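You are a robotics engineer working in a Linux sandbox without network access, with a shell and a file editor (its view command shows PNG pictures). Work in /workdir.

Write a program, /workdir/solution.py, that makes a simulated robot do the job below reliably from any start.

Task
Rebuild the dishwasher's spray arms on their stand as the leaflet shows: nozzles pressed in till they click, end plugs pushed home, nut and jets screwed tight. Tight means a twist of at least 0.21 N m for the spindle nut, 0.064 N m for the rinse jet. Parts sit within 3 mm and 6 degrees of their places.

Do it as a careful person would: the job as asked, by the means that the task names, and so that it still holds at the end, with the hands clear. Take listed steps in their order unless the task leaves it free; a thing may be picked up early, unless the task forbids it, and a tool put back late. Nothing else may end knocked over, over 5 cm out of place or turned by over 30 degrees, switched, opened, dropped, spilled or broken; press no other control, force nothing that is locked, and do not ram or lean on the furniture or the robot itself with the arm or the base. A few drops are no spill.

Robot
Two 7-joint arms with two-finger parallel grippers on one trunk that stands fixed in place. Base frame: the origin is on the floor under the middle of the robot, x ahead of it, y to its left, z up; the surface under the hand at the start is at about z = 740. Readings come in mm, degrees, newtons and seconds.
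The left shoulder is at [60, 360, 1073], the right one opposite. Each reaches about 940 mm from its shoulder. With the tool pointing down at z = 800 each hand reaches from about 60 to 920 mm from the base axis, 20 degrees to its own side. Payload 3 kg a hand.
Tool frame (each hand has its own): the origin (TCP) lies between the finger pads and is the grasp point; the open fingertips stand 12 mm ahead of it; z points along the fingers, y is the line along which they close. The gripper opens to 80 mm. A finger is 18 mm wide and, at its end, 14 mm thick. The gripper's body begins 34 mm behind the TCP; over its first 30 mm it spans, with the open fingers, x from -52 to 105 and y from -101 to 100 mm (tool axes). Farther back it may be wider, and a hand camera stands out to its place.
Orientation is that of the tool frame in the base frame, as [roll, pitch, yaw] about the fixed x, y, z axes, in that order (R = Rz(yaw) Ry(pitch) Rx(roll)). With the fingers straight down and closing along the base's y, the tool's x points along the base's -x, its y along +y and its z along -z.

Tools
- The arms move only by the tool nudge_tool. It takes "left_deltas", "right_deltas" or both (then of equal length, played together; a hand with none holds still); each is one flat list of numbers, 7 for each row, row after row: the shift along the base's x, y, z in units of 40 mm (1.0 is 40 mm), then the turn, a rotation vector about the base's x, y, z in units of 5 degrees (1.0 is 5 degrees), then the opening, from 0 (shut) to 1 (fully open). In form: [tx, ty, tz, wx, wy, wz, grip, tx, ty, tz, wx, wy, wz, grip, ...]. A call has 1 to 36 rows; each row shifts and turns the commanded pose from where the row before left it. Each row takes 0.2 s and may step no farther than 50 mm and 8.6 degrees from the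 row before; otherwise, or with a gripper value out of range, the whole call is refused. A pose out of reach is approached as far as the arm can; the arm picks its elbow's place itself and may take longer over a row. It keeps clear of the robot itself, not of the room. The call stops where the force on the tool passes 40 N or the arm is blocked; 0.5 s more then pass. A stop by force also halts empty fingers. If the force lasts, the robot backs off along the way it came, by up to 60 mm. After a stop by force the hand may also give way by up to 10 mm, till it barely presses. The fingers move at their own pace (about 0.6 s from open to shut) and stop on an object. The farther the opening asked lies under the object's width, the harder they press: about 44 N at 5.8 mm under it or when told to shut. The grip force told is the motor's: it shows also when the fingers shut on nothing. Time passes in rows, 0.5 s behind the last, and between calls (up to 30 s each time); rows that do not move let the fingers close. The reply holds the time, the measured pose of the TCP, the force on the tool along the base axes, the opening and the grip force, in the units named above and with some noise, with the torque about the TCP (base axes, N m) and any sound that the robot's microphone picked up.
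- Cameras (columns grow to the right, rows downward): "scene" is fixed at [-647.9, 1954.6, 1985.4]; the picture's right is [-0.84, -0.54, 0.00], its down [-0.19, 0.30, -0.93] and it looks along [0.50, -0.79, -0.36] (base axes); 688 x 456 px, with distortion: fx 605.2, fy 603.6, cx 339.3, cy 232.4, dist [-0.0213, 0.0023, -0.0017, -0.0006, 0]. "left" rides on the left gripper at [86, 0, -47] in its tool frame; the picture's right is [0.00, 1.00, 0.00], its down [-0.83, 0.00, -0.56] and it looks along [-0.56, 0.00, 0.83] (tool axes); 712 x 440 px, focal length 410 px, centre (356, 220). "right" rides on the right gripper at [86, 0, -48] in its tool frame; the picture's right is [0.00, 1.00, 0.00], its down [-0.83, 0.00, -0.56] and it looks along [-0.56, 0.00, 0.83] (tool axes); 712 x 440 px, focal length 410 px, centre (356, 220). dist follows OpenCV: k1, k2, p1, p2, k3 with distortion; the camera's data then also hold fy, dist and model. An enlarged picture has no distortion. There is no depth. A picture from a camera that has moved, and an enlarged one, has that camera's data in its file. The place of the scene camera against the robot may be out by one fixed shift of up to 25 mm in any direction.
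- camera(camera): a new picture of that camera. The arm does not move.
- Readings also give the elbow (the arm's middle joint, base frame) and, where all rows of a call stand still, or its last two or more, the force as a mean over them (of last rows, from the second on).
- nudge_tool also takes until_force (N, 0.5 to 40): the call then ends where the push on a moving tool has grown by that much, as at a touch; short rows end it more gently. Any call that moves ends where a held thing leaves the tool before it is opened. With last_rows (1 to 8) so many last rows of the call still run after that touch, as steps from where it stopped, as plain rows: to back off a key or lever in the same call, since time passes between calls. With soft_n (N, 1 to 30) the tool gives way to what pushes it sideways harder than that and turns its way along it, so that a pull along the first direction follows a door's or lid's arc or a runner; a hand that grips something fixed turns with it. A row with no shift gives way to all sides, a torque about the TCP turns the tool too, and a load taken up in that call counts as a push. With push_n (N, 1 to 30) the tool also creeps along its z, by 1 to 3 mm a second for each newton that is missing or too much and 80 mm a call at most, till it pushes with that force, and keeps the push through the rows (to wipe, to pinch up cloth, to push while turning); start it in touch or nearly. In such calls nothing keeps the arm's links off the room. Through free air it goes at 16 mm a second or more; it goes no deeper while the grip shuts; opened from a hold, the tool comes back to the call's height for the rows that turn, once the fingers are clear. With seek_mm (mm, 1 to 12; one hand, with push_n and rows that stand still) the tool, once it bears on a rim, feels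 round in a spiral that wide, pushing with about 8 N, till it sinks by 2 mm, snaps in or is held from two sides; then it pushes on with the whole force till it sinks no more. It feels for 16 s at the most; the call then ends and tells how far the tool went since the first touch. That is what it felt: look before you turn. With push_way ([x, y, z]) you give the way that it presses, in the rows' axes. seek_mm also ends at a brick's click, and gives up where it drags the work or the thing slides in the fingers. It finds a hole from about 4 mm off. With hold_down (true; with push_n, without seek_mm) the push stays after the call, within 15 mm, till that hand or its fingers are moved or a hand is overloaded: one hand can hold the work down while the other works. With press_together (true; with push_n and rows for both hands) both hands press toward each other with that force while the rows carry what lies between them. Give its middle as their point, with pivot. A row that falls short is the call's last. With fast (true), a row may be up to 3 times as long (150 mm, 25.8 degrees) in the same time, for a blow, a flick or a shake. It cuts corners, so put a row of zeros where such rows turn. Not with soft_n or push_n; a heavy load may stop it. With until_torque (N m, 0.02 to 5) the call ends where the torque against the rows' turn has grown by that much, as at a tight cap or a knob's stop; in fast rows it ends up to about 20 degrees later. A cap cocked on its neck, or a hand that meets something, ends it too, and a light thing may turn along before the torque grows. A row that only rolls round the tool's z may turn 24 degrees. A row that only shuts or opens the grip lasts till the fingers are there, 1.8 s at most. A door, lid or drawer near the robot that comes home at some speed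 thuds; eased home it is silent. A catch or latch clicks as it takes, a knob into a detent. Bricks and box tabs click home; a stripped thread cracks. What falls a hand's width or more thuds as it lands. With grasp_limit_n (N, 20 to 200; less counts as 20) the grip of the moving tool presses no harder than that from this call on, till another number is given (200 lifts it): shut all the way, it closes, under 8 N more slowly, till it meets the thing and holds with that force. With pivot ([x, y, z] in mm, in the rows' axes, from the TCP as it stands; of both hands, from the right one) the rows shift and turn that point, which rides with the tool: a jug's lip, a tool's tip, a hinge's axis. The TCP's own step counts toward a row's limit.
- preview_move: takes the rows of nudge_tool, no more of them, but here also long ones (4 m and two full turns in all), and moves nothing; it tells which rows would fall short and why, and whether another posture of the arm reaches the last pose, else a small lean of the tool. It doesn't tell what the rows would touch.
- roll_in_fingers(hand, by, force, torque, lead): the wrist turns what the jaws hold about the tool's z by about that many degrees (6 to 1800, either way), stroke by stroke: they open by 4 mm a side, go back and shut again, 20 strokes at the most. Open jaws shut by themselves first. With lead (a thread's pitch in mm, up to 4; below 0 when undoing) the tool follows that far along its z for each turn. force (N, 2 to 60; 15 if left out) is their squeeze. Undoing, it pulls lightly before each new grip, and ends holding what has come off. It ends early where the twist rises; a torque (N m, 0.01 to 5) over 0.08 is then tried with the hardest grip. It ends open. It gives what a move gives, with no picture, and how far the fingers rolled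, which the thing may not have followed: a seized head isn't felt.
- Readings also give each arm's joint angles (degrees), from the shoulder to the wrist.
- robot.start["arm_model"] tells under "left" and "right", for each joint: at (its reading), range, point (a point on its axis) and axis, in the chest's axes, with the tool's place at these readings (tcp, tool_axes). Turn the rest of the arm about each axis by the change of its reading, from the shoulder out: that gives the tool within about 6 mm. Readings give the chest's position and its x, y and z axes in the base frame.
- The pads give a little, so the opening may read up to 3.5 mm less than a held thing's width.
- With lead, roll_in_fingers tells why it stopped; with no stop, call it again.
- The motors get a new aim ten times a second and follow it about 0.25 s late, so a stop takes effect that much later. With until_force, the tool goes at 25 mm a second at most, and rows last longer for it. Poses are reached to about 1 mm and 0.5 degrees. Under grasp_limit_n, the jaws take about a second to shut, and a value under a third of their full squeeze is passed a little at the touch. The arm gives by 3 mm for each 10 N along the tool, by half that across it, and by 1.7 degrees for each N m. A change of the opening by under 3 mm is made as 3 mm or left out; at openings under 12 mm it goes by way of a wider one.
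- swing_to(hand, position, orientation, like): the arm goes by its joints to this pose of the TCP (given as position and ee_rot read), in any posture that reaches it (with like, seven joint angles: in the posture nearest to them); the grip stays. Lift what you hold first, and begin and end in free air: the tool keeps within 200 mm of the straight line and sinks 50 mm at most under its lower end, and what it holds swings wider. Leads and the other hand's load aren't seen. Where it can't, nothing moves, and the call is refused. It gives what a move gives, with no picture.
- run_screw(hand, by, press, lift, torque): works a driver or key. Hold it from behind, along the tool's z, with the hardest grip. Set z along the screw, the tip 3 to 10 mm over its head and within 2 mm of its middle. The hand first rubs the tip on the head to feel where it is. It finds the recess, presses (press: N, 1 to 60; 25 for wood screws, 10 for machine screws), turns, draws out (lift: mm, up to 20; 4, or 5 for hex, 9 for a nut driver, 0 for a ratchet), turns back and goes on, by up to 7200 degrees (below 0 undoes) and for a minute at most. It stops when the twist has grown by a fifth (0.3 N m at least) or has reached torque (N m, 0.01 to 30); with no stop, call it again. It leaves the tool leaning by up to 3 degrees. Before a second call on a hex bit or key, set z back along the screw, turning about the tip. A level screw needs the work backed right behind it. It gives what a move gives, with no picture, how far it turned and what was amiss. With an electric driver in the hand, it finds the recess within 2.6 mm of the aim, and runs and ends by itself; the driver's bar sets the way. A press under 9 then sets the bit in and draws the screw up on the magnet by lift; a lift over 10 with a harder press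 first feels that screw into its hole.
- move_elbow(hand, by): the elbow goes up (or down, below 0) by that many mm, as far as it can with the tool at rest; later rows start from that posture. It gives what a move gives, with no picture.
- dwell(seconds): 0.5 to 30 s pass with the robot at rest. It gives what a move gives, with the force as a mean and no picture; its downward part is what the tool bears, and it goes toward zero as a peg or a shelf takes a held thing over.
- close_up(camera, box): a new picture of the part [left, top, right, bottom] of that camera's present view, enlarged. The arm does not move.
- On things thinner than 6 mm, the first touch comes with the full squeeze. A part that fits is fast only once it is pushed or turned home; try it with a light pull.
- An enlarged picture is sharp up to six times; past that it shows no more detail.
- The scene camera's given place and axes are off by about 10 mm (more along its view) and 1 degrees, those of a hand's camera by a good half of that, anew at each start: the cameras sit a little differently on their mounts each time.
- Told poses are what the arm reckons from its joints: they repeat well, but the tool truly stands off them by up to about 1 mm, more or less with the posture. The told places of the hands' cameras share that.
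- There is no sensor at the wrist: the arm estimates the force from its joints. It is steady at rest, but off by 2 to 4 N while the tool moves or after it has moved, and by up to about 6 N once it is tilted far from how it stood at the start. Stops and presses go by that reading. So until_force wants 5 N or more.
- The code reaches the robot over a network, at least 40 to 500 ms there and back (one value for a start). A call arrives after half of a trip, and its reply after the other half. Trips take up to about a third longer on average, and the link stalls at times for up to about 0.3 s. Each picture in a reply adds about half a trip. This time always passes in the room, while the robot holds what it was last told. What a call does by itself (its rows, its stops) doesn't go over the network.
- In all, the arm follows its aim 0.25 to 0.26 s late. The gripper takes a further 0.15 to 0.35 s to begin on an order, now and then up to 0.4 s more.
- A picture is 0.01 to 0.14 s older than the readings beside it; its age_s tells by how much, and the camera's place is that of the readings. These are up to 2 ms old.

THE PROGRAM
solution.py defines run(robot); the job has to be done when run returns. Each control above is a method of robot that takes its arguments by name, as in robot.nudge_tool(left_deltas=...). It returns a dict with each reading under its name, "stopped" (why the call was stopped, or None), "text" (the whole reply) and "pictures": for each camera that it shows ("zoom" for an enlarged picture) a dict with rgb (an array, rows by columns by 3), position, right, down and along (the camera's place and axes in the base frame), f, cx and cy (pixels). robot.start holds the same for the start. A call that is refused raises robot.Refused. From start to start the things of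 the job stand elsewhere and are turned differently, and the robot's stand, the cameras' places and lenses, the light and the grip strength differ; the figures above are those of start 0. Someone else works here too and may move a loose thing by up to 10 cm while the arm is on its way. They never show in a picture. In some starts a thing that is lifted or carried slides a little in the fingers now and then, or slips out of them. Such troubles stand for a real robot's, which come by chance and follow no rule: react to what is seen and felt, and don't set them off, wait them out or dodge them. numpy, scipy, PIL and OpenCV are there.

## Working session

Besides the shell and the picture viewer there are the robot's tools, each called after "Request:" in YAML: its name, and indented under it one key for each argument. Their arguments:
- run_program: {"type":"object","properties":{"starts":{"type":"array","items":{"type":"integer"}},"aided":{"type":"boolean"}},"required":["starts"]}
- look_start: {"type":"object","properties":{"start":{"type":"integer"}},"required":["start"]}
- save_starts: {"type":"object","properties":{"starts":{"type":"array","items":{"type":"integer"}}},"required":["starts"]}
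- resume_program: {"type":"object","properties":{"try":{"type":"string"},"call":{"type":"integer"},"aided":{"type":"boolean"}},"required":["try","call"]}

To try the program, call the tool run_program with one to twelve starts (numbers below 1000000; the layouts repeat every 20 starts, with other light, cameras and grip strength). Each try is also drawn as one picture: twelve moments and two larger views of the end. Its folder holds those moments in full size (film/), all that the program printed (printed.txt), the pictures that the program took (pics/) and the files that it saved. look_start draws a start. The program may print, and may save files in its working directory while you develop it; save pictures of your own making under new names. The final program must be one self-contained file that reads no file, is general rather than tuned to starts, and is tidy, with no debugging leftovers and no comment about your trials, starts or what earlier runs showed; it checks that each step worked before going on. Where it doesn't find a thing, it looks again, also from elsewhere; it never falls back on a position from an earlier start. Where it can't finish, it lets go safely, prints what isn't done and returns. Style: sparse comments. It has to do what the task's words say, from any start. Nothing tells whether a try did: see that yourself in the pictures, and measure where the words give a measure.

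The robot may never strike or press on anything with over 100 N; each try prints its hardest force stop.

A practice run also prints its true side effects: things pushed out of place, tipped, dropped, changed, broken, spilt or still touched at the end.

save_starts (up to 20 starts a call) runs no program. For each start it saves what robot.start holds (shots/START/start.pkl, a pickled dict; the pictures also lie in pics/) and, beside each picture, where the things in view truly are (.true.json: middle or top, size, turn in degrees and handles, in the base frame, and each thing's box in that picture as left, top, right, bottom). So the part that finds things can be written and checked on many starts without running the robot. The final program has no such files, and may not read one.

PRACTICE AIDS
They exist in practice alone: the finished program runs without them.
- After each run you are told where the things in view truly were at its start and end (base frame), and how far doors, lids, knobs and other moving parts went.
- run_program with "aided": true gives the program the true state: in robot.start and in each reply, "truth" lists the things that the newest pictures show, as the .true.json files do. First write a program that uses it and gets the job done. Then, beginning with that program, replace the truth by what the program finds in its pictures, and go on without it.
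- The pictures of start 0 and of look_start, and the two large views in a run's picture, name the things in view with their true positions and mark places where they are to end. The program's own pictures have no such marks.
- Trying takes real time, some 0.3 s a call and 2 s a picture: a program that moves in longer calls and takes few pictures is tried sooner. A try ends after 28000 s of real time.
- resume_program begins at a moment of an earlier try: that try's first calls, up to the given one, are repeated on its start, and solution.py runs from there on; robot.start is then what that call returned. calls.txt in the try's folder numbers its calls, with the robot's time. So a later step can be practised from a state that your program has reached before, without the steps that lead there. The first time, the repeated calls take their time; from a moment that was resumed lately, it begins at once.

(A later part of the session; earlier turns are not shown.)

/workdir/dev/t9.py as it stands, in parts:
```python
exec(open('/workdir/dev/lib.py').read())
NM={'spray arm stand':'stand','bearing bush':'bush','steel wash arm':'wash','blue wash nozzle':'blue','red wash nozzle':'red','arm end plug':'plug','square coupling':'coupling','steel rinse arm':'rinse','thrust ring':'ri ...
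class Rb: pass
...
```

```bash
cd /workdir; W=420 dev/lg 021_start14 411 | grep -v "  \. nudge_tool {'[a-z]*_deltas': [0-9]*, 'until_force'" | sed 's/spray arm stand/stand/; s/steel //g; s/\.0,/,/g; s/\.0\]/]/g' | head -120
```

```text
[417 665s] touch False [-1.3 -0.7  0.1]
[418 668s] touch True [0.2 0.2 1. ]
[419 672s]   . nudge_tool {'right_deltas': 15, 'left_deltas': 15, 'until_force': 33} [603.9, 190.5, 790.1] [-179.8, -0.5, 103.1] F[-7.2, 27.8, 7.1] T[-0.09, 0.06, -0.05] w0.0 g34.0 q[13, 31, 4, 122, -5, 28, -56] [676.3, -137.2, 790.3] [179.8, -0.8, -77.8] F[1.9, -25.8, 1.5] T[0.04, -0.08, 0.25] w0.0 g34.3 q[26, 42, -7, 101, 6, 38, -86]
[419 672s] squeeze None [((8.3), (-25.6)), ((8.1), (-28.7))]
[420 673s]   . nudge_tool {'right_deltas': 4, 'left_deltas': 4} [601.3, 195.3, 790.4] [179.9, 0, 102.6] F[1.6, 0.5, 1.4] T[-0.06, 0.16, 0.03] w0.0 g34.4 q[12, 31, 4, 123, -5, 27, -57] [676.8, -140.4, 790.1] [179.9, -0.3, -77.1] F[-2.1, 0.8, 0.7] T[-0.06, -0.08, -0.05] w0.0 g34.5 q[26, 42, -6, 102, 6, 37, -87]
[422 675s] TRUTH [('wash arm', [637, 27, 788], -77, 0), ('arm end plug', [606, 168, 783], 103, 177), ('arm end plug', [669, -114, 783], -77, 3)]
[424 678s] TRUTH [('wash arm', [637, 27, 788], -77, 0), ('arm end plug', [606, 168, 783], 103, 177), ('arm end plug', [669, -114, 783], -77, 3)]
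[428 687s] sight 428 stand [-0.49  0.03 -0.07 -0.   -0.   -0.08] 0.77
[428 687s] sight 428 wash arm [-1.08  0.95 -0.01 -0.    0.    0.17] 0.88
[429 687s] centre [ 0.5  0.8 -0. ] -0.1397545795277324
[429 687s] TRUTH [('stand', [638, 28, 793], -78, 0), ('wash arm', [637, 27, 788], -77, 0)]
[429 687s] plan wash arm left 0.9 final [637.51  26.89 774.9 ] [-77.   7.] [638.01  27.7  774.88] [-77.   7.] [33.42  0.   12.22] 36 7.0
[430 687s]   . preview_move {'left_deltas': 5} every row is in reach
[431 687s]   . preview_move {'left_deltas': 16} every row is in reach
[433 691s] sight 433 stand [ 0.19 -0.14 -0.04  0.    0.    0.01] 0.82
[433 691s] sight 433 wash arm [ 0.22  0.1  -0.02  0.   -0.    0.04] 0.84
[437 698s] grip wash arm 36.0 36 [ 0.1   0.04 -0.27  0.2   0.02  0.06]
[438 698s] load 438 wash arm [ 0.05 -0.28  0.68 -0.09  0.08  0.21] 0.78 36.0
[446 709s] sight 446 stand [-0.51 -0.08 -0.08 -0.   -0.   -0.06] 0.77
[446 709s] sight 446 wash arm [-0.09 -0.17 -0.01  0.    0.   -0.46] 0.87
[447 709s] centre [0.22 0.48 0.  ] 0.41528034853061513
[447 709s] TRUTH [('stand', [638, 28, 793], -78, 0), ('wash arm', [638, 27, 788], -78, 0)]
[447 709s] plan square coupling right 0.6 final [ 543.61 -339.63  759.92] [14.  7.] [638.2   27.63 792.75] [12.  8.] [ 1.78  0.   28.53] 32.0 7.0
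[450 717s]   . preview_move {'right_deltas': 13} every row is in reach
[451 717s]   . preview_move {'right_deltas': 17} every row is in reach
[453 721s] sight 453 board [0.06 0.23 0.12 0.   0.   0.01] 0.77
[453 721s] sight 453 rinse arm [0. 0. 0. 0. 0. 0.] None
[453 721s] sight 453 square coupling [ 0.2  -0.21  0.    0.    0.   -0.27] 0.69
[454 721s] sight 454 square coupling [-0.01 -0.07  0.06  0.    0.   -0.06] 0.67
[464 736s] grip square coupling 30.8 32.0 [-0.23  0.5  -0.22 -0.    0.   -0.13]
[465 736s] load 465 square coupling [-0.57 -0.18  0.88 -0.03  1.49 -0.03] 0.61 30.8
[468 742s] load 468 square coupling [-0.42  0.02 -0.69 -0.01 -1.53  0.03] 0.58 30.8
[469 742s] sight 469 stand [-0.52  0.02 -0.11 -0.   -0.   -0.13] 0.68
[469 742s] sight 469 wash arm [ 0.32 -0.2   0.03 -0.   -0.    0.04] 0.68
[470 742s] mouth 470 stand [0.02 0.12 0.01 0.   0.   0.  ] 0.71
[472 748s] over [ 0.21  0.09  0.18  0.07 -0.16 -0.  ] [-1.7  0.6 -0.2]
[473 750s] advance 49 7 False 49.3 [-1.5 -0.1  0. ] False
[474 753s] advance 14 7 False 14.3 [-1.9  0.4 -0.2] False
[475 756s] advance -4 7 False -1.2 [-3.3  0.4  3.3] False
[479 760s] TRUTH [('stand', [638, 28, 793], -78, 0), ('wash arm', [638, 27, 788], -78, 0), ('square coupling', [637, 28, 807], -78, 0)]
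[479 760s] plan rinse arm right 0.2 final [ 666.35 -377.75  759.92] [14.  0.] [637.69  27.78 812.69] [12.  0.] [-0.    0.   15.15] 31.8 7.0
[480 760s]   . preview_move {'right_deltas': 18} every row is in reach
[481 760s]   . preview_move {'right_deltas': 20} every row is in reach
[483 767s] sight 483 board [ 1.32  0.07 -0.    0.    0.   -0.01] 0.9
[483 767s] sight 483 spindle nut [ 0.44 -0.19 -0.    0.    0.    0.  ] 0.58
[483 767s] sight 483 rinse arm [-0.3  -0.69  0.07  0.    0.   -0.13] 0.71
[487 774s] grip rinse arm 32.0 31.8 [ 0.05 -0.06  0.36  0.15  0.24  0.07]
[488 774s] load 488 rinse arm [ 0.34 -0.03 -0.21 -0.01 -0.13  0.09] 0.73 32.0
[491 779s] load 491 rinse arm [ 0.05 -0.04  0.    0.04 -0.01  0.04] 0.8 32.0
[492 779s] sight 492 stand [ 0.1   0.36 -0.07 -0.   -0.   -0.05] 0.69
[492 779s] sight 492 wash arm [ 0.02  0.36  0.02 -0.    0.    0.05] 0.74
[493 779s] mouth 493 stand [ 0.11 -0.26  0.    0.    0.    0.  ] 0.71
[496 785s] over [ 0.01 -0.23  0.05  0.09 -0.05 -0.03] [-1.8  0.8 -1.4]
[497 787s] advance 29 7 False 28.9 [-2.4  0.5 -0.8] False
[498 789s] advance 14 7 False 14.2 [-1.7  0.1 -0.7] False
[499 791s] advance -4 7 True 9.3 [-1.3  0.7  0. ] False
[501 796s]   . nudge_tool {'right_deltas': 4, 'push_n': 9, 'push_way': [-0, -0, -1], 'seek_mm': 3} [638, 27.1, 827.4] [180, -0.4, -167.9] F[-1.6, 1.4, 1.4] T[0.03, -0.16, 0.06] w32.0 g44.0 q[37, 44, -3, 91, 3, 46, 20] the right tool went since the first touch: [-0.7, -0.9, -9.7] stopped in row 4 (right hand): it sank and bears again, or is held from two sides; the commanded pose is now the measured one
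[502 797s] advance -4 7 False -0.6 [-2.9  0.1  5.7] False
[506 802s] TRUTH [('stand', [638, 28, 793], -78, 0), ('wash arm', [638, 28, 788], -78, 0), ('rinse arm', [638, 27, 820], -78, 0), ('arm end plug', [607, 169, 783], 102, 177), ('arm end plug', [668, -114, 783], -78, 3)]
[506 802s] plan thrust ring right 3.1 final [ 586.62 -260.06  759.77] [15. -0.] [637.9   27.88 828.6 ] [12.  0.] [-0.    0.   13.75] 28 7.0
[507 802s]   . preview_move {'right_deltas': 14} every row is in reach
[508 802s]   . preview_move {'right_deltas': 29} every row is in reach
[510 807s] sight 510 board [-1.3  -0.12 -0.    0.    0.    0.14] 0.85
[510 807s] sight 510 thrust ring [ 0.36 -0.52 -0.    0.    0.    0.  ] 0.54
[511 807s] sight 511 thrust ring [-0.14 -0.1  -0.01  0.    0.    0.  ] 0.62
[519 820s] grip thrust ring 26.8 28 [ 0.56  0.08  0.09 -0.15  0.17  0.  ]
[520 820s] load 520 thrust ring [-0.4  -0.05 -1.05 -0.01 -0.4  -0.  ] 0.74 26.8
[523 825s] load 523 thrust ring [-0.35 -0.01  0.13 -0.03 -0.45 -0.  ] 0.78 26.8
[524 825s] sight 524 stand [-0.24 -0.02 -0.09 -0.    0.    0.05] 0.67
[525 825s] mouth 525 stand [0.16 0.01 0.   0.   0.   0.  ] 0.71
[530 833s] over [ 0.03 -0.03  0.36  0.09  0.25  0.02] [-1.   1.2 -1.1]
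[531 836s] advance 13 7 False 12.6 [-0.3  1.2 -0.9] False
[532 839s] advance -4 7 False -1.0 [-0.7 -0.2  4. ] False
[536 842s] TRUTH [('stand', [638, 28, 793], -78, 0), ('bearing bush', [638, 28, 779], -145, 0), ('wash arm', [638, 28, 788], -78, 0), ('thrust ring', [637, 28, 832], -80, 0)]
[536 842s] plan spindle nut right 0.5 final [ 688.7  -297.47  759.69] [15. -0.] [637.81  27.87 836.52] [12.  0.] [-0.    0.   15.15] 31.7 7.0
[537 842s]   . preview_move {'right_deltas': 16} every row is in reach
[538 842s]   . preview_move {'right_deltas': 18} every row is in reach
[540 851s] sight 540 spindle nut [-0.1  -0.35 -0.    0.    0.    0.  ] 0.66
[541 851s] sight 541 spindle nut [-0.16 -0.08 -0.01  0.    0.    0.  ] 0.68
[548 862s] grip spindle nut 31.2 31.7 [-0.43 -0.11 -0.32 -0.    0.    0.1 ]
[549 862s] load 549 spindle nut [-0.91 -0.05  0.92 -0.03  2.7   0.  ] 0.76 31.2
[552 867s] load 552 spindle nut [-0.34 -0.06  0.29  0.01  0.26 -0.  ] 0.58 31.2
[553 867s] sight 553 stand [-0.24  0.1  -0.08 -0.    0.   -0.02] 0.67
[554 867s] mouth 554 stand [ 0.19 -0.05 -0.    0.    0.    0.  ] 0.71
[559 876s] over [-0.29  0.71 -0.17 -0.11  0.11 -0.06] [-0.8  2.1 -0.9]
[560 878s] advance -2 6 True 8.8 [-1.2  2.1  0.7] False
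[561 878s] TRUTH [('stand', [638, 28, 793], -78, 0), ('rinse arm', [638, 28, 820], -79, 0), ('spindle nut', [635, 28, 855], -79, 3)]
[562 947s]   . roll_in_fingers {'hand': 'right', 'by': 1800, 'force': 15, 'torque': 0.3, 'lead': 1.5} [637.5, 26.8, 858.5] [177.3, -0.4, 91.9] F[-2.5, 2.1, -0.8] T[-0.13, -0.28, 0.07] w48.4 g0.1 q[47, 40, -15, 94, 12, 45, 115] fingers rolled: 1000.0 strokes: 7
[562 947s] rolled 6.0
[563 947s] TRUTH [('stand', [638, 28, 793], -78, 0), ('wash arm', [638, 28, 788], -78, 0), ('rinse arm', [638, 28, 820], -79, 0), ('spindle nut', [638, 28, 849], -21, 0)]
[564 1015s]   . roll_in_fingers {'hand': 'right', 'by': 1800, 'force': 15, 'torque': 0.3, 'lead': 1.5} [637.5, 27.8, 854.8] [177.2, -0.2, 91.3] F[-1.9, 0.8, -0.7] T[0.06, -0.06, 0.08] w45.2 g0.1 q[47, 41, -15, 94, 12, 44, 116] fingers rolled: 900.0 strokes: 6
[564 1015s] rolled 2.3
[565 1015s] TRUTH [('stand', [638, 28, 793], -78, 0), ('wash arm', [638, 28, 788], -78, 0), ('rinse arm', [638, 28, 820], -79, 0), ('spindle nut', [638, 28, 845], 159, 0)]
[566 1064s]   . roll_in_fingers {'hand': 'right', 'by': 1800, 'force': 15, 'torque': 0.3, 'lead': 1.5} [637.6, 27.2, 853.1] [-178.5, 1.5, -110.4] F[-1.8, 0.8, 0] T[-0.04, -0.07, 0.1] w45.2 g0.1 q[20, 41, 16, 94, -15, 45, -27] fingers rolled: 364.0 strokes: 5 stopped: the twist at the wrist rose to the torque asked for
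[566 1064s] rolled 0.7
[567 1064s] TRUTH [('stand', [638, 28, 793], -78, 0), ('wash arm', [638, 28, 788], -78, 0), ('rinse arm', [638, 28, 820], -79, 0), ('spindle nut', [638, 28, 844], 138, 0)]
[569 1067s] plan rinse jet right 0.9 final [ 752.18 -220.33  760.01] [73.  0.] [547.67   7.96 824.89] [42.  0.] [-0.   -0.   15.25] 14.7 7.0
[570 1067s]   . preview_move {'right_deltas': 14} every row is in reach
[571 1067s]   . preview_move {'right_deltas': 29} every row is in reach
[573 1074s] sight 573 board [ 0.18  0.03  0.    0.    0.   -0.16] 0.83
[573 1074s] sight 573 rinse jet [-0.09 -1.16 -0.01  0.    0.    3.39] 0.62
[573 1074s] sight 573 rinse jet [-0.17 -0.68 -0.01  0.    0.   -0.03] 0.72
[574 1074s] sight 574 rinse jet [-0.03 -0.05  0.03  0.    0.    0.38] 0.82
[581 1085s] grip rinse jet 13.6 14.7 [-0.07  0.26  0.31 -0.03 -0.1  -0.24]
[582 1085s] load 582 rinse jet [-0.42 -0.09  0.08  0.01 -0.13 -0.02] 0.85 13.6
[585 1090s] load 585 rinse jet [-0.03  0.   -0.01 -0.01 -0.19 -0.01] 0.86 13.6
[586 1090s] sight 586 stand [-0.94  0.3  -0.02 -0.   -0.   -0.26] 0.6
[586 1090s] sight 586 rinse arm [ 0.63  0.46  0.   -0.    0.   -0.74] 0.74
[587 1090s] mouth 587 rinse arm [ 0.03  0.05 -0.02  0.    0.    0.  ] 0.78
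[592 1099s] over [ 0.53 -0.52 -0.28  0.36 -0.09 -0.17] [-1.4  1.4  0.7]
[593 1101s] advance -2 6 True 1.9 [-0.7  1.2 -0.2] False
[594 1101s] TRUTH [('stand', [637, 28, 793], -78, 0), ('rinse arm', [637, 28, 820], -79, 0), ('rinse jet', [547, 10, 832], -109, 0)]
[595 1164s]   . roll_in_fingers {'hand': 'right', 'by': 1800, 'force': 15, 'torque': 0.095, 'lead': 1.0} [547.1, 9.4, 841.1] [-179.6, -1.1, 80.1] F[-2.9, 0.1, -0.2] T[0.02, -0.18, 0] w23.2 g0.1 q[66, 34, -30, 113, 28, 40, 118] fingers rolled: 1040.0 strokes: 7
[595 1164s] rolled 0.6
[596 1164s] TRUTH [('stand', [637, 28, 793], -78, 0), ('wash arm', [637, 27, 788], -78, 0), ('rinse arm', [637, 27, 820], -79, 0), ('rinse jet', [547, 10, 829], -70, 0)]
[597 1186s]   . roll_in_fingers {'hand': 'right', 'by': 1800, 'force': 15, 'torque': 0.095, 'lead': 1.0} [547.1, 9.1, 841.3] [178.9, 0.3, -132] F[-2.2, 0.6, 0.3] T[0.16, -0.25, 0.07] w24.0 g0.0 q[37, 30, 0, 114, 2, 36, -13] fingers rolled: 22.0 strokes: 2 stopped: the twist at the wrist rose to the torque asked for
[597 1186s] rolled 0.8
[598 1186s] TRUTH [('stand', [637, 28, 793], -78, 0), ('wash arm', [637, 27, 788], -78, 0), ('rinse arm', [637, 27, 820], -79, 0), ('rinse jet', [547, 10, 829], -102, 0)]
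[600 1189s] plan rinse jet right 1.0 final [ 765.99 -279.45  759.99] [74.  0.] [727.69  45.45 824.02] [41.  0.] [-0.   -0.   15.25] 14.7 7.0
[601 1189s]   . preview_move {'right_deltas': 16} every row is in reach
```

```bash
cd /workdir; cat > solution.py <<'E'
def run(robot):
    w = robot.start['right_width']
    nut = w > 35
    for t in ((0.21, 0.3, 0.4, 0.5, 0.7, 1.0) if nut else (0.064, 0.095, 0.12, 0.15, 0.2, 0.3, 0.45, 0.7)):
        r = robot.roll_in_fingers(hand='right', by=200, force=15, torque=t, lead=1.5 if nut else 1.0)
        c = robot.camera(camera='right')
        print(t, [l for l in r['text'].split('\n') if not l.startswith(('left', 'right', 'chest', 'time', 'head'))], [(x['name'][-5:], x['centre'][2], x['yaw']) for x in c['truth'] if any(k in x['name'] for k in ('nut' if nut else 'jet', 'stand', 'rinse arm'))])
        if 'crack' in r['text']: break
E
```

```text
(no output)
```

Request:
resume_program:
  try: "021_start14"
  call: 566
  aided: true

```text
start 14: the program ran to its end; ended at 1197 s after 12 calls; force stops 0; side effects: none; picture: runs/022_start14/film.png
truly, at the start (base frame, mm): spray arm stand middle [638.0, 28.0, 793.0], turned -78.0 degrees; bearing bush middle [523.0, -276.0, 769.0], turned -77.0 degrees; steel wash arm middle [650.0, 401.0, 774.0], turned -5.0 degrees; square coupling middle [544.0, -340.0, 775.0], turned -77.0 degrees; steel rinse arm middle [666.0, -378.0, 768.0], turned -77.0 degrees; thrust ring middle [586.0, -260.0, 764.0], turned -77.0 degrees; arm end plug middle [699.0, 283.0, 775.0], turned -98.0 degrees; arm end plug middle [767.0, 277.0, 775.0], turned -98.0 degrees; spindle nut middle [688.0, -298.0, 768.0], turned -77.0 degrees; blue wash nozzle middle [534.0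, 341.0, 763.0], turned -95.0 degrees; blue wash nozzle middle [589.0, 337.0, 763.0], turned -95.0 degrees; blue wash nozzle middle [583.0, 277.0, 763.0], turned -95.0 degrees; blue wash nozzle middle [638.0, 272.0, 763.0], turned -95.0 degrees; red wash nozzle middle [543.0, 213.0, 748.0], turned -46.0 degrees; red wash nozzle middle [644.0, 332.0, 763.0], turned -95.0 degrees; rinse jet middle [752.0, -221.0, 765.0], turned -77.0 degrees
truly, at the end (base frame, mm): spray arm stand middle [638.0, 28.0, 793.0], turned -78.0 degrees; steel wash arm middle [638.0, 28.0, 788.0], turned -79.0 degrees; square coupling middle [637.0, 28.0, 807.0], turned -80.0 degrees; steel rinse arm middle [637.0, 28.0, 820.0], turned -81.0 degrees; thrust ring middle [637.0, 28.0, 832.0], turned -83.0 degrees; arm end plug middle [609.0, 170.0, 782.0], turned 101.0 degrees; arm end plug middle [667.0, -115.0, 782.0], turned -78.0 degrees; spindle nut middle [638.0, 28.0, 844.0], turned 131.0 degrees; blue wash nozzle middle [621.0, 108.0, 795.0], turned -99.0 degrees; blue wash nozzle middle [654.0, -52.0, 795.0], turned -98.0 degrees; blue wash nozzle middle [647.0, -19.0, 795.0], turned -98.0 degrees; blue wash nozzle middle [628.0, 75.0, 795.0], turned -98.0 degrees; red wash nozzle middle [615.0, 142.0, 796.0], turned 26.0 degrees; red wash nozzle middle [661.0, -86.0, 795.0], turned -98.0 degrees; rinse jet middle [752.0, -221.0, 765.0], turned -77.0 degrees; rinse jet middle [766.0, -279.0, 765.0], turned -77.0 degrees
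0.21 ['fingers rolled: 0.0', 'strokes: 2', 'stopped: the twist at the wrist rose to the torque asked for'] [('stand', 793.0, -78.0), ('e arm', 820.0, -79.0), ('e nut', 844.0, 137.0)]
0.3 ['fingers rolled: 181.0', 'strokes: 4', 'stopped: the twist at the wrist rose to the torque asked for'] [('stand', 793.0, -78.0), ('e arm', 820.0, -80.0), ('e nut', 844.0, 135.0)]
0.4 ['fingers rolled: 200.0', 'strokes: 3'] [('stand', 793.0, -78.0), ('e arm', 820.0, -80.0), ('e nut', 844.0, 133.0)]
0.5 ['fingers rolled: 200.0', 'strokes: 3'] [('stand', 793.0, -78.0), ('e arm', 820.0, -80.0), ('e nut', 844.0, 133.0)]
0.7 ['fingers rolled: 200.0', 'strokes: 3'] [('stand', 793.0, -78.0), ('e arm', 820.0, -81.0), ('e nut', 844.0, 132.0)]
1.0 ['fingers rolled: 200.0', 'strokes: 3'] [('stand', 793.0, -78.0), ('e arm', 820.0, -81.0), ('e nut', 844.0, 131.0)]
```

Request:
resume_program:
  try: "021_start14"
  call: 597
  aided: true

```text
start 14: the program ran to its end; ended at 1348 s after 16 calls; force stops 0; side effects: none; picture: runs/023_start14/film.png
truly, at the start (base frame, mm): spray arm stand middle [638.0, 28.0, 793.0], turned -78.0 degrees; bearing bush middle [523.0, -276.0, 769.0], turned -77.0 degrees; steel wash arm middle [650.0, 401.0, 774.0], turned -5.0 degrees; square coupling middle [544.0, -340.0, 775.0], turned -77.0 degrees; steel rinse arm middle [666.0, -378.0, 768.0], turned -77.0 degrees; thrust ring middle [586.0, -260.0, 764.0], turned -77.0 degrees; arm end plug middle [699.0, 283.0, 775.0], turned -98.0 degrees; arm end plug middle [767.0, 277.0, 775.0], turned -98.0 degrees; spindle nut middle [688.0, -298.0, 768.0], turned -77.0 degrees; blue wash nozzle middle [534.0, 341.0, 763.0], turned -95.0 degrees; blue wash nozzle middle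 [589.0, 337.0, 763.0], turned -95.0 degrees; blue wash nozzle middle [583.0, 277.0, 763.0], turned -95.0 degrees; blue wash nozzle middle [638.0, 272.0, 763.0], turned -95.0 degrees; red wash nozzle middle [543.0, 213.0, 748.0], turned -46.0 degrees; red wash nozzle middle [644.0, 332.0, 763.0], turned -95.0 degrees; rinse jet middle [752.0, -221.0, 765.0], turned -77.0 degrees
truly, at the end (base frame, mm): spray arm stand middle [637.0, 28.0, 793.0], turned -78.0 degrees; bearing bush middle [637.0, 27.0, 779.0], turned -145.0 degrees; steel wash arm middle [637.0, 27.0, 788.0], turned -78.0 degrees; steel rinse arm middle [637.0, 27.0, 820.0], turned -80.0 degrees; arm end plug middle [607.0, 170.0, 782.0], turned 101.0 degrees; arm end plug middle [667.0, -115.0, 782.0], turned -78.0 degrees; blue wash nozzle middle [620.0, 108.0, 795.0], turned -98.0 degrees; blue wash nozzle middle [654.0, -53.0, 795.0], turned -98.0 degrees; blue wash nozzle middle [647.0, -20.0, 795.0], turned -98.0 degrees; blue wash nozzle middle [627.0, 74.0, 795.0], turned -97.0 degrees; red wash nozzle middle [613.0, 141.0, 796.0], turned 27.0 degrees; red wash nozzle middle [661.0, -86.0, 795.0], turned -98.0 degrees; rinse jet middle [546.0, 12.0, 829.0], turned -110.0 degrees; rinse jet middle [766.0, -279.0, 765.0], turned -77.0 degrees; grey nozzle board middle [643.0, 327.0, 750.0], turned -95.0 degrees; grey draining board middle [648.0, -302.0, 750.0], turned -77.0 degrees
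0.064 ['fingers rolled: 2.0', 'strokes: 2', 'stopped: the twist at the wrist rose to the torque asked for'] [('stand', 793.0, -78.0), ('e arm', 820.0, -79.0), ('e jet', 829.0, -105.0)]
0.095 ['fingers rolled: 2.0', 'strokes: 2', 'stopped: the twist at the wrist rose to the torque asked for'] [('stand', 793.0, -78.0), ('e arm', 820.0, -79.0), ('e jet', 829.0, -108.0)]
0.12 ['fingers rolled: 2.0', 'strokes: 2', 'stopped: the twist at the wrist rose to the torque asked for'] [('stand', 793.0, -78.0), ('e arm', 820.0, -79.0), ('e jet', 829.0, -109.0)]
0.15 ['fingers rolled: 1.0', 'strokes: 2', 'stopped: the twist at the wrist rose to the torque asked for'] [('stand', 793.0, -78.0), ('e arm', 820.0, -79.0), ('e jet', 829.0, -109.0)]
0.2 ['fingers rolled: 134.0', 'strokes: 5', 'stopped: the twist at the wrist rose to the torque asked for'] [('stand', 793.0, -78.0), ('e arm', 820.0, -79.0), ('e jet', 829.0, -109.0)]
0.3 ['fingers rolled: 200.0', 'strokes: 3'] [('stand', 793.0, -78.0), ('e arm', 820.0, -80.0), ('e jet', 829.0, -110.0)]
0.45 ['fingers rolled: 200.0', 'strokes: 3'] [('stand', 793.0, -78.0), ('e arm', 820.0, -80.0), ('e jet', 829.0, -109.0)]
0.7 ['fingers rolled: 160.0', 'strokes: 5', 'stopped: it turns too hard, or the strokes slip, at about 0.56 N m'] [('stand', 793.0, -78.0), ('e arm', 820.0, -80.0), ('e jet', 829.0, -110.0)]
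```

```bash
cd /workdir; ls; wc -l src/*.py dev/*; cat src/a_geom.py src/b_parts.py
```

```text
__pycache__
dev
pics
runs
shots
solution.py
src
start0
   222 src/a_geom.py
   178 src/b_parts.py
   312 src/c_fit.py
   182 src/d_arm.py
   129 src/e_site.py
   226 src/f_plan.py
   155 src/g_crew.py
   351 src/h_job.py
    39 dev/base0.py
     3 dev/build.sh
    57 dev/hooks.py
     3 dev/lg
    54 dev/lib.py
     9 dev/m1.py
    32 dev/m2.py
    22 dev/m_survey.py
    11 dev/mont.py
    49 dev/mounts006.pkl
    13 dev/off.py
     7 dev/res.py
     5 dev/site0.pkl
     6 dev/site10.pkl
     5 dev/site13.pkl
     4 dev/site14.pkl
     4 dev/site16.pkl
     5 dev/site2.pkl
     2 dev/site3.pkl
     1 dev/site5.pkl
     7 dev/site7.pkl
     3 dev/site8.pkl
    50 dev/t1.py
    15 dev/t10.py
    14 dev/t11.py
    16 dev/t12.py
    30 dev/t2.py
    29 dev/t3.py
    24 dev/t4.py
    50 dev/t5.py
    46 dev/t5b.py
    20 dev/t6.py
    26 dev/t7.py
    16 dev/t8.py
    26 dev/t9.py
    13 dev/vw.py
  2471 total
"""Rebuilds the dishwasher's spray arms on their stand with two arms and their hand cameras."""
import itertools
import re

import cv2
import numpy as np
from scipy.optimize import least_squares
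from scipy.spatial.transform import Rotation

EX, EY, EZ = np.eye(3)
DOWN = np.diag([-1.0, 1.0, -1.0])


# ---------------------------------------------------------------- geometry

def vec(*v):
    return np.array(v, float)


def norm(v):
    return float(np.linalg.norm(v))


def unit(v):
    v = np.asarray(v, float)
    return v / np.maximum(np.linalg.norm(v, axis=-1, keepdims=True), 1e-9)


def turn(w):
    return Rotation.from_rotvec(np.asarray(w, float), degrees=True).as_matrix()


def turn_of(R):
    return Rotation.from_matrix(R).as_rotvec(degrees=True)


def rx(a):
    return turn(EX * a)


def ry(a):
    return turn(EY * a)


def rz(a):
    return turn(EZ * a)


def wrap(a, period=360.0):
    return (a + period / 2) % period - period / 2


def heading(v):
    return float(np.degrees(np.arctan2(v[1], v[0])))


def angle(a, b):
    return float(np.degrees(np.arccos(np.clip(unit(a) @ unit(b), -1, 1))))


def swing(a, b):
    """The smallest rotation that takes direction a to b."""
    axis = np.cross(a, b)
    if norm(axis) < 1e-9:
        axis = np.cross(a, EX if abs(unit(a)[0]) < 0.9 else EY)
    return turn(unit(axis) * angle(a, b))


class Pose:
    def __init__(self, p=(0, 0, 0), R=None):
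        self.p = np.array(p, float)
        self.R = np.eye(3) if R is None else np.array(R, float)

    def __matmul__(self, other):
        return Pose(self(other.p), self.R @ other.R)

    def __call__(self, points):
        return np.asarray(points, float) @ self.R.T + self.p

    def inv(self):
        return Pose(-self.R.T @ self.p, self.R.T)

    def shifted(self, d):
        return Pose(self.p + d, self.R)

    def nudged(self, x):
        return Pose(self.p + x[:3], turn(x[3:]) @ self.R)

    def toward(self, other, share):
        return self.nudged(share * self.gap(other))

    def gap(self, other):
        return np.r_[other.p - self.p, turn_of(other.R @ self.R.T)]

    @property
    def yaw(self):
        return heading(self.R[:, 0])


class Shape:
    """A rigid body as convex solids (they hide things) and the edges that a picture shows."""

    def __init__(self):
        self.solids, self.lines, self.rings, self.cones = [], [], [], []
        self.hulls = []

    def _solid(self, normals, offsets, hull):
        self.solids.append((np.array(normals, float), np.array(offsets, float)))
        self.hulls.append(np.array(hull, float))
        self.cloud = np.vstack(self.hulls)
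        self.middle = (self.cloud.min(0) + self.cloud.max(0)) / 2
        self.radius = np.linalg.norm(self.cloud - self.middle, axis=1).max()

    def line(self, a, b, n1=EZ, n2=EZ, fillet=0.0):
        self.lines.append((vec(*a), vec(*b), vec(*n1), vec(*n2), fillet))
        return self

    def loop(self, points):
        for a, b in zip(points, points[1:] + points[:1]):
            self.line(a, b)
        return self

    def ring(self, radius, z, at=(0, 0)):
        self.rings.append((vec(*at, z), radius))
        return self

    def box(self, size, z, at=(0, 0), fillet=0.0, edges='tsb'):
        """A block standing on height z; edges picks its top, side and bottom edges."""
        half = vec(*size) / 2
        mid = vec(*at, z + half[2])
        normals = np.r_[np.eye(3), -np.eye(3)]
        core, hull = half - fillet, []
        for k, i, j in ((0, 1, 2), (1, 0, 2), (2, 0, 1)):
            for si, sj in itertools.product((-1, 1), repeat=2):
                n1, n2, along = si * np.eye(3)[i], sj * np.eye(3)[j], np.eye(3)[k]
                c = mid + n1 * core[i] + n2 * core[j]
                hull += list(c + (n1 + n2) * fillet + np.outer(np.linspace(-1, 1, 2 + int(half[k] / 4)), along * half))
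                if ('s' if k == 2 else 't' if sj > 0 else 'b') in edges:
                    self.line(c - along * core, c + along * core, n1, n2, fillet)
        self._solid(normals, np.r_[half, half] + normals @ mid - 0.35 * fillet, hull)
        return self

    def lathe(self, profile, faint=()):
        """A convex round body from (radius, z) pairs, bottom to top; faint rims are not looked for."""
        a = np.arange(24) * np.pi / 12
        around = np.c_[np.cos(a), np.sin(a), 0 * a]
        normals, offsets = [-EZ, EZ], [-profile[0][1], profile[-1][1]]
        for (r0, z0), (r1, z1) in zip(profile, profile[1:]):
            n = unit(around * (z1 - z0) + EZ * (r0 - r1))
            normals += list(n)
            offsets += list(np.sum(n * (around * r0 * 0.985 + EZ * z0), 1))
            self.cones.append((r0, z0, r1, z1))
        self._solid(normals, offsets, np.vstack([around[::2] * r + EZ * z for r, z in profile]))
        for k, (r, z) in enumerate(profile):
            if k not in faint:
                self.ring(r, z)
        return self

    def hexagon(self, flats, z0, z1):
        sides = np.array([rz(60 * k) @ EX for k in range(6)])
        tips = [rz(30) @ n * flats / np.sqrt(3) for n in sides]
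        self._solid(np.r_[sides, [-EZ, EZ]], [flats / 2] * 6 + [-z0, z1],
                    [t + EZ * z for t in tips for z in (z0, z1)])
        for z in (z0, z1):
            self.loop([t + EZ * z for t in tips])
        for t in tips:
            self.line(t + EZ * z0, t + EZ * z1)
        return self

    def heights(self, pose, xy):
        """The top of the placed shape over each (x, y); minus infinity beside it."""
        top = np.full(len(xy), -np.inf)
        for normals, offsets in self.solids:
            n = normals @ pose.R.T
            rise = np.where(np.abs(n[:, 2]) < 1e-6, 1e-6, n[:, 2])
            z = (offsets + n @ pose.p - xy @ n[:, :2].T) / rise
            upper, lower = z[:, rise > 0].min(1), z[:, rise < 0].max(1)
            top = np.where(upper > lower, np.maximum(top, upper), top)
        return top

    def hides(self, eye, points, margin=0.08):
        hidden = np.zeros(len(points), bool)
        for normals, offsets in self.solids:
            out = normals @ eye - offsets + margin
            rate = (points - eye) @ normals.T
            t = -out / np.where(np.abs(rate) < 1e-9, 1e-9, rate)
            enter = np.where(rate < 0, t, 0).max(1)
            leave = np.where(rate >= 0, t, 1).min(1)
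            hidden |= np.maximum(enter, 0) < np.minimum(leave, 1)
        return hidden

    def edges(self, eye, step, wanted=None):
        """Points and tangents of the edges that can be seen from eye, in the shape's frame."""
        points, tangents = [], []

        def straight(a, b):
            n = max(1, int(min(norm(b - a) / step, 400)))
            points.append(a + np.outer((np.arange(n) + 1) / (n + 1), b - a))
            tangents.append(np.tile(unit(b - a), (n, 1)))

        for a, b, n1, n2, fillet in self.lines:
            out = n1 * 0
            if fillet:
                f1, f2 = n1 @ (eye - a), n2 @ (eye - a)
                out = fillet * unit(n1 + n2 if f1 * f2 > 0 else n1 * abs(f2) + n2 * abs(f1))
            straight(a + out, b + out)
        for centre, r in self.rings:
            n = int(np.clip(6.28 * r / step, 10, 90))
            a = np.arange(n) * 2 * np.pi / n
            points.append(centre + r * np.c_[np.cos(a), np.sin(a), 0 * a])
            tangents.append(np.c_[-np.sin(a), np.cos(a), 0 * a])
        for r0, z0, r1, z1 in self.cones:
            c = (r0 + (r1 - r0) * (eye[2] - z0) / (z1 - z0)) / max(norm(eye[:2]), 1e-6)
            if abs(c) < 0.95 and z1 - z0 > 0.8 * step:
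                for side in (-1, 1):
                    a = np.arctan2(eye[1], eye[0]) + side * np.arccos(c)
                    way = vec(np.cos(a), np.sin(a), 0)
                    straight(way * r0 + EZ * z0, way * r1 + EZ * z1)
        points, tangents = np.vstack(points), np.vstack(tangents)
        seen = wanted(points) if wanted else np.ones(len(points), bool)
        seen[seen] = ~self.hides(eye, points[seen])
        return points[seen], tangents[seen]
# ---------------------------------------------------------------- the things (mm)

TABLE = 740.0
BOARD_TOP = 20.0
PLATE_TOP = 10.0
BOSS_TOP = 30.0
SPINDLE_TOP = 107.0
WASH_HOLES = {'blue': (-82, -48, 48, 82), 'red': (-116, 116)}
WASH_END = 145.0
RINSE_HOLES = (-92, 92)
MOUNT = Pose((85.8, 0, -47.5), ry(-34.23) @ rz(90))


def rectangle(x, y, z):
    return [(x / 2, y / 2, z), (-x / 2, y / 2, z), (-x / 2, -y / 2, z), (x / 2, -y / 2, z)]


def stand_shape():
    s = Shape().box((260, 110, PLATE_TOP), 0, fillet=1.5, edges='t')
    s.lathe([(19.75, PLATE_TOP), (19.75, BOSS_TOP - 1), (19.2, BOSS_TOP - 0.4)], faint=[2])
    s.lathe([(4.9, BOSS_TOP), (4.9, SPINDLE_TOP - 0.9), (4.2, SPINDLE_TOP - 0.2)], faint=[0, 1])
    for x in (-100, 100):
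        s.box((9.8, 51.8, 23.5), PLATE_TOP, (x, 0), 0.6, 's')
        for k in (-1, 1):
            s.box((9.8, 4.6, 11.5), 33.5, (x, k * 23.6), 0.6, 't')
            s.line((x + k * 4.3, -17, 32.9), (x + k * 4.3, 17, 32.9), k * EX, EZ, 0.6)
    return s


def wash_shape():
    s = Shape().box((2 * WASH_END, 36, 18), 0).box((36, 36, 10), 18, edges='ts').loop(rectangle(20.6, 20.6, 28))
    for x in WASH_HOLES['blue'] + WASH_HOLES['red']:
        s.ring(4.5, 18, (x, 0))
    for x in (-WASH_END, WASH_END):
        s.loop([(x, 15, 15), (x, -15, 15), (x, -15, 3), (x, 15, 3)])
    return s


def rinse_shape():
    s = Shape().box((220, 18, 12), 0).box((31.8, 31.8, 16), 0).ring(5.7, 16)
    for x in RINSE_HOLES:
        s.ring(4, 12, (x, 0))
    return s


def coupling_shape():
    s = Shape().box((19.7, 19.7, 10), 0, fillet=1, edges='sb').box((32, 32, 10), 10, fillet=1, edges='tb')
    return s.box((19.7, 19.7, 10), 20, fillet=1, edges='ts').ring(5.6, 0).ring(5.6, 30)


def leaflet_shape():
    """A tent card; its printed face looks along -x."""
    s = Shape()
    face = [vec(-96.5, -210, 0), vec(-96.5, 210, 0), vec(0, 210, 265), vec(0, -210, 265)]
    slopes = unit([(-265, 0, 96.5), (265, 0, 96.5)])
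    rim = [a + (b - a) * t for a, b in zip(face, face[1:] + face[:1]) for t in np.linspace(0, 1, 20)]
    s._solid(np.r_[slopes, [EY, -EY, -EZ]], [slopes[0, 2] * 265] * 2 + [210, 210, 0], rim)
    return s.loop(face).line(face[0], face[1]).line(face[0], face[1])


def finger_shape(width):
    s = Shape()
    for k in (-1, 1):
        y = k * width / 2
        s.box((17.5, 14, 17.5), -5.5, (0, y + k * 7), edges='')
        s.box((20, 17, 28.5), -34, (0, y + k * 16.5), edges='')
        s.line((8.75, y + k * 9, -3), (8.75, y + k * 9, 8))
        s.line((8.75, y + k * 13.8, -2), (8.75, y + k * 13.8, 8))
        s.line((8.75, y + k * 1.5, -5.5), (8.75, y + k * 7, -5.5))
        s.line((5.25, y + k * 1.5, 8.5), (5.25, y + k * 11, 8.5), EX, EZ, 3.5)
    return s


def skin(size, at, step):
    """Points on a block's faces."""
    points = np.stack(np.meshgrid(*[np.linspace(-s / 2, s / 2, 2 + int(s / step)) for s in size]), -1).reshape(-1, 3)
    return points[(np.abs(points) > vec(*size) / 2 - 0.01).any(1)] + at


def finger_points(width):
    rim = [(0, 12), (3, 12), (5.5, 12), (7.9, 11), (9, 8.5), (9, 5), (9, 1), (9, -5), (9.5, -12), (10, -20), (10.5, -28)]
    return np.array([(i * x, j * (width / 2 + y), z) for x, z in rim for i in (-1, 1) for j in (-1, 1)
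                     for y in np.linspace(0, min(26, 18.5 - 0.375 * z), 5)])


def hand_points():
    wrist = [rz(a) @ vec(r, 0, z) for a in range(0, 360, 12) for r, z in
             ((48, -104), (60, -115), (70, -125), (70, -145), (70, -170), (70, -210), (70, -290))]
    return np.vstack([skin((37, 202, 26), (0, 0, -47), 7), skin((50, 204, 36), (0, 0, -86), 13),
                      skin((22, 32, 36), (-41, 0, -63), 7), skin((20, 26, 36), (86, 0, -65), 7),
                      skin((12, 26, 24), (102, 0, -69), 7), skin((30, 12, 22), (64, 0, -80), 7),
                      skin((26, 12, 14), (36, 0, -85), 7), wrist])


STAND, BOARD, LEAFLET, HAND = stand_shape(), Shape().box((310, 220, 20), 0), leaflet_shape(), hand_points()
LEAFLET_FOOT = Shape().box((40, 420, 0.1), 0, (-76.5, 0), edges='').line((-96.5, -210, 0), (-96.5, 210, 0))
WASH_ARM, RINSE_ARM, COUPLING = wash_shape(), rinse_shape(), coupling_shape()
BUSH = Shape().lathe([(16, 0), (16, 3.9)]).lathe([(9.6, 3.9), (9.6, 16.5), (8.1, 18)]).ring(5.5, 0).ring(5.5, 18)
RING = Shape().lathe([(14, 0.2), (14, 7.6)]).ring(5.6, 0).ring(5.6, 7.8)
NUT = Shape().lathe([(15.85, 0.3), (15.85, 15.6)]).ring(5.3, 0).ring(5.3, 15.8)
NOZZLE = Shape().lathe([(2.8, -7), (4.2, -5.5), (4.2, 0)], faint=[1, 2]).lathe([(8.5, 0), (8.5, 11.1), (6, 14)]).ring(2.2, 14.2)
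JET = Shape().lathe([(2.8, -6), (3.7, -5), (3.7, 0)], faint=[1, 2]).hexagon(14.7, 0, 11).lathe([(5, 11), (3, 16)])
PLUG = Shape().box((18, 36, 14), 0, fillet=1.6).box((11.4, 29.4, 17.2), 12.8, fillet=1.2, edges='ts')

# The pitch of each thread, and the twist that it is tightened with.
THREADS = {NUT: (1.5, 0.3), JET: (1.0, 0.095)}

# Colours as log red/green, log blue/green and log brightness: their means, then their spreads.
WOOD = vec(0.275, -0.495, 4.85)
COLOURS = {name: (vec(*c[:3]), vec(*c[3:])) for name, c in dict(
    board=(0.0, -0.11, 5.0, 0.08, 0.1, 0.6), slate=(-0.08, -0.02, 4.4, 0.08, 0.09, 0.7),
    steel=(0.08, -0.14, 4.8, 0.13, 0.16, 0.9), white=(0.05, -0.15, 5.35, 0.12, 0.16, 0.45),
    paper=(0.08, -0.2, 5.1, 0.12, 0.14, 0.5), black=(0.05, -0.11, 3.9, 0.14, 0.16, 0.55),
    yellow=(0.28, -1.3, 4.8, 0.16, 0.35, 0.5), brass=(0.3, -1.05, 4.1, 0.15, 0.25, 0.55),
    green=(-0.54, -0.5, 4.1, 0.28, 0.25, 0.9), blue=(-0.4, 0.45, 4.4, 0.28, 0.28, 0.9),
    red=(1.1, -0.22, 4.2, 0.42, 0.25, 0.9)).items()}


class Grip:
    """Where the pads may take a part: the closing axis, the width, and the patch (middle, half sizes) between them."""

    def __init__(self, axis, width, middle, half, cost=0.0):
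        self.frame = Pose(middle, {'x': rz(90), 'y': np.eye(3), 'z': rx(90)}[axis] if isinstance(axis, str) else axis)
        self.width, self.half, self.cost = width, half, cost


def slanting_grip(shape, slant):
    """A grip over the corners of a lying part: good enough to get it out of a tight place."""
    across = (shape.cloud - shape.middle) @ rx(slant)[:, 1]
    return Grip(rx(slant), round(np.ptp(across)), shape.middle + rx(slant)[:, 1] * (across.min() + across.max()) / 2, (2.5, 2.5), 3.0)


class Kind:
    """A sort of thing. It looks alike in `order` turns about its z, and rests as in `rests` (the usual ways first)."""

    def __init__(self, name, shape, colour, order, rests=(np.eye(3),), grips=(), stem=0.0, lays=()):
        self.name, self.shape, self.colour, self.order, self.grips, self.stem = name, shape, colour, order, grips, stem
        self.rests = [self.resting(R) for R in rests]
        self.lays = [(self.resting(a), self.resting(b)) for a, b in [(rests[0], rests[0]), *lays]]
        if stem:
            self.rests.insert(0, Pose())
        self.turns = [rz(360 * k / order) for k in range(order)]
        body = max(shape.hulls, key=lambda h: np.ptp(h, axis=0).prod())
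        self.core = np.vstack([body.mean(0) + s * (body - body.mean(0)) for s in (0.5, 0.75)])

    def resting(self, R):
        return Pose((0, 0, -(self.shape.cloud @ R[2]).min()), R)

    def rockings(self, pose):
        """The pose, and the ways of resting that differ from it by a slight tilt."""
        ups = [rest.R[2] @ spin for rest in self.rests for spin in self.turns[:2] if self.order < 3]
        tilted = [self.resting(pose.R @ swing(up, pose.R[2])) for up in ups if 5 < angle(up, pose.R[2]) < 20]
        return [pose] + [t.shifted(pose.p - self.resting(pose.R).p) for t in tilted]


UPRIGHT, ON_SIDE, UPSIDE_DOWN = np.eye(3), ry(90), rx(180)
NOZZLE_GRIPS = [Grip('y', 17, (0, 0, 5.5), (0, 5.5)), Grip('z', 21.2, (0, 0, 3.6), (2.5, 2.5))]
NOZZLE_GRIPS += [slanting_grip(NOZZLE, slant) for slant in (22.5, 45, 67.5)]
KINDS = dict(
    stand=Kind('stand', STAND, 'slate', 2),
    board=Kind('board', BOARD, 'board', 2),
    leaflet=Kind('leaflet', LEAFLET, 'paper', 1),
    bush=Kind('bearing bush', BUSH, 'white', 24, [UPRIGHT, ry(117), UPSIDE_DOWN],
              [Grip('y', 19.2, (0, 0, 10.2), (0, 6.3)), Grip('y', 32, (0, 0, 2), (0, 2))]),
    wash=Kind('wash arm', WASH_ARM, 'steel', 2, [UPRIGHT, rx(90)],
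              [Grip('y', 36, (x, 0, 9), (9, 8)) for x in (0, 33)] + [Grip('z', 18, (30, 0, 9), (9, 16))]),
    blue=Kind('blue nozzle', NOZZLE, 'blue', 24, [ON_SIDE, UPSIDE_DOWN], NOZZLE_GRIPS, stem=7),
    red=Kind('red nozzle', NOZZLE, 'red', 24, [ON_SIDE, UPSIDE_DOWN], NOZZLE_GRIPS, stem=7),
    plug=Kind('end plug', PLUG, 'green', 2, [UPRIGHT, ON_SIDE, ry(103), rx(90)],
              [Grip('y', 36, (0, 0, 7), (7.5, 5.5)), Grip('x', 18, (0, 0, 7), (16, 5.5))], lays=[(ry(60), ON_SIDE)]),
    coupling=Kind('square coupling', COUPLING, 'black', 4, [UPRIGHT, ON_SIDE, ry(59)],
                  [Grip('y', 19.7, (0, 0, 25), (9, 4.5)), Grip('y', 32, (0, 0, 15), (15, 4.5))]),
    rinse=Kind('rinse arm', RINSE_ARM, 'steel', 2, [UPRIGHT, rx(90), UPSIDE_DOWN],
               [Grip('y', 31.8, (0, 0, 8), (14, 7.5)), Grip('z', 16, (0, 0, 8), (14, 14))]),
    ring=Kind('thrust ring', RING, 'yellow', 24, [UPRIGHT, ON_SIDE], [Grip('y', 28, (0, 0, 4), (0, 3.8))]),
    nut=Kind('spindle nut', NUT, 'steel', 24, [UPRIGHT, ON_SIDE], [Grip('y', 31.7, (0, 0, 8), (0, 7.6))]),
    jet=Kind('rinse jet', JET, 'brass', 6, [ON_SIDE],
             [Grip('x', 14.7, (0, 0, 5.5), (4, 5.5)), Grip('y', 17, (0, 0, 5.5), (0, 5.5))], stem=6))
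```

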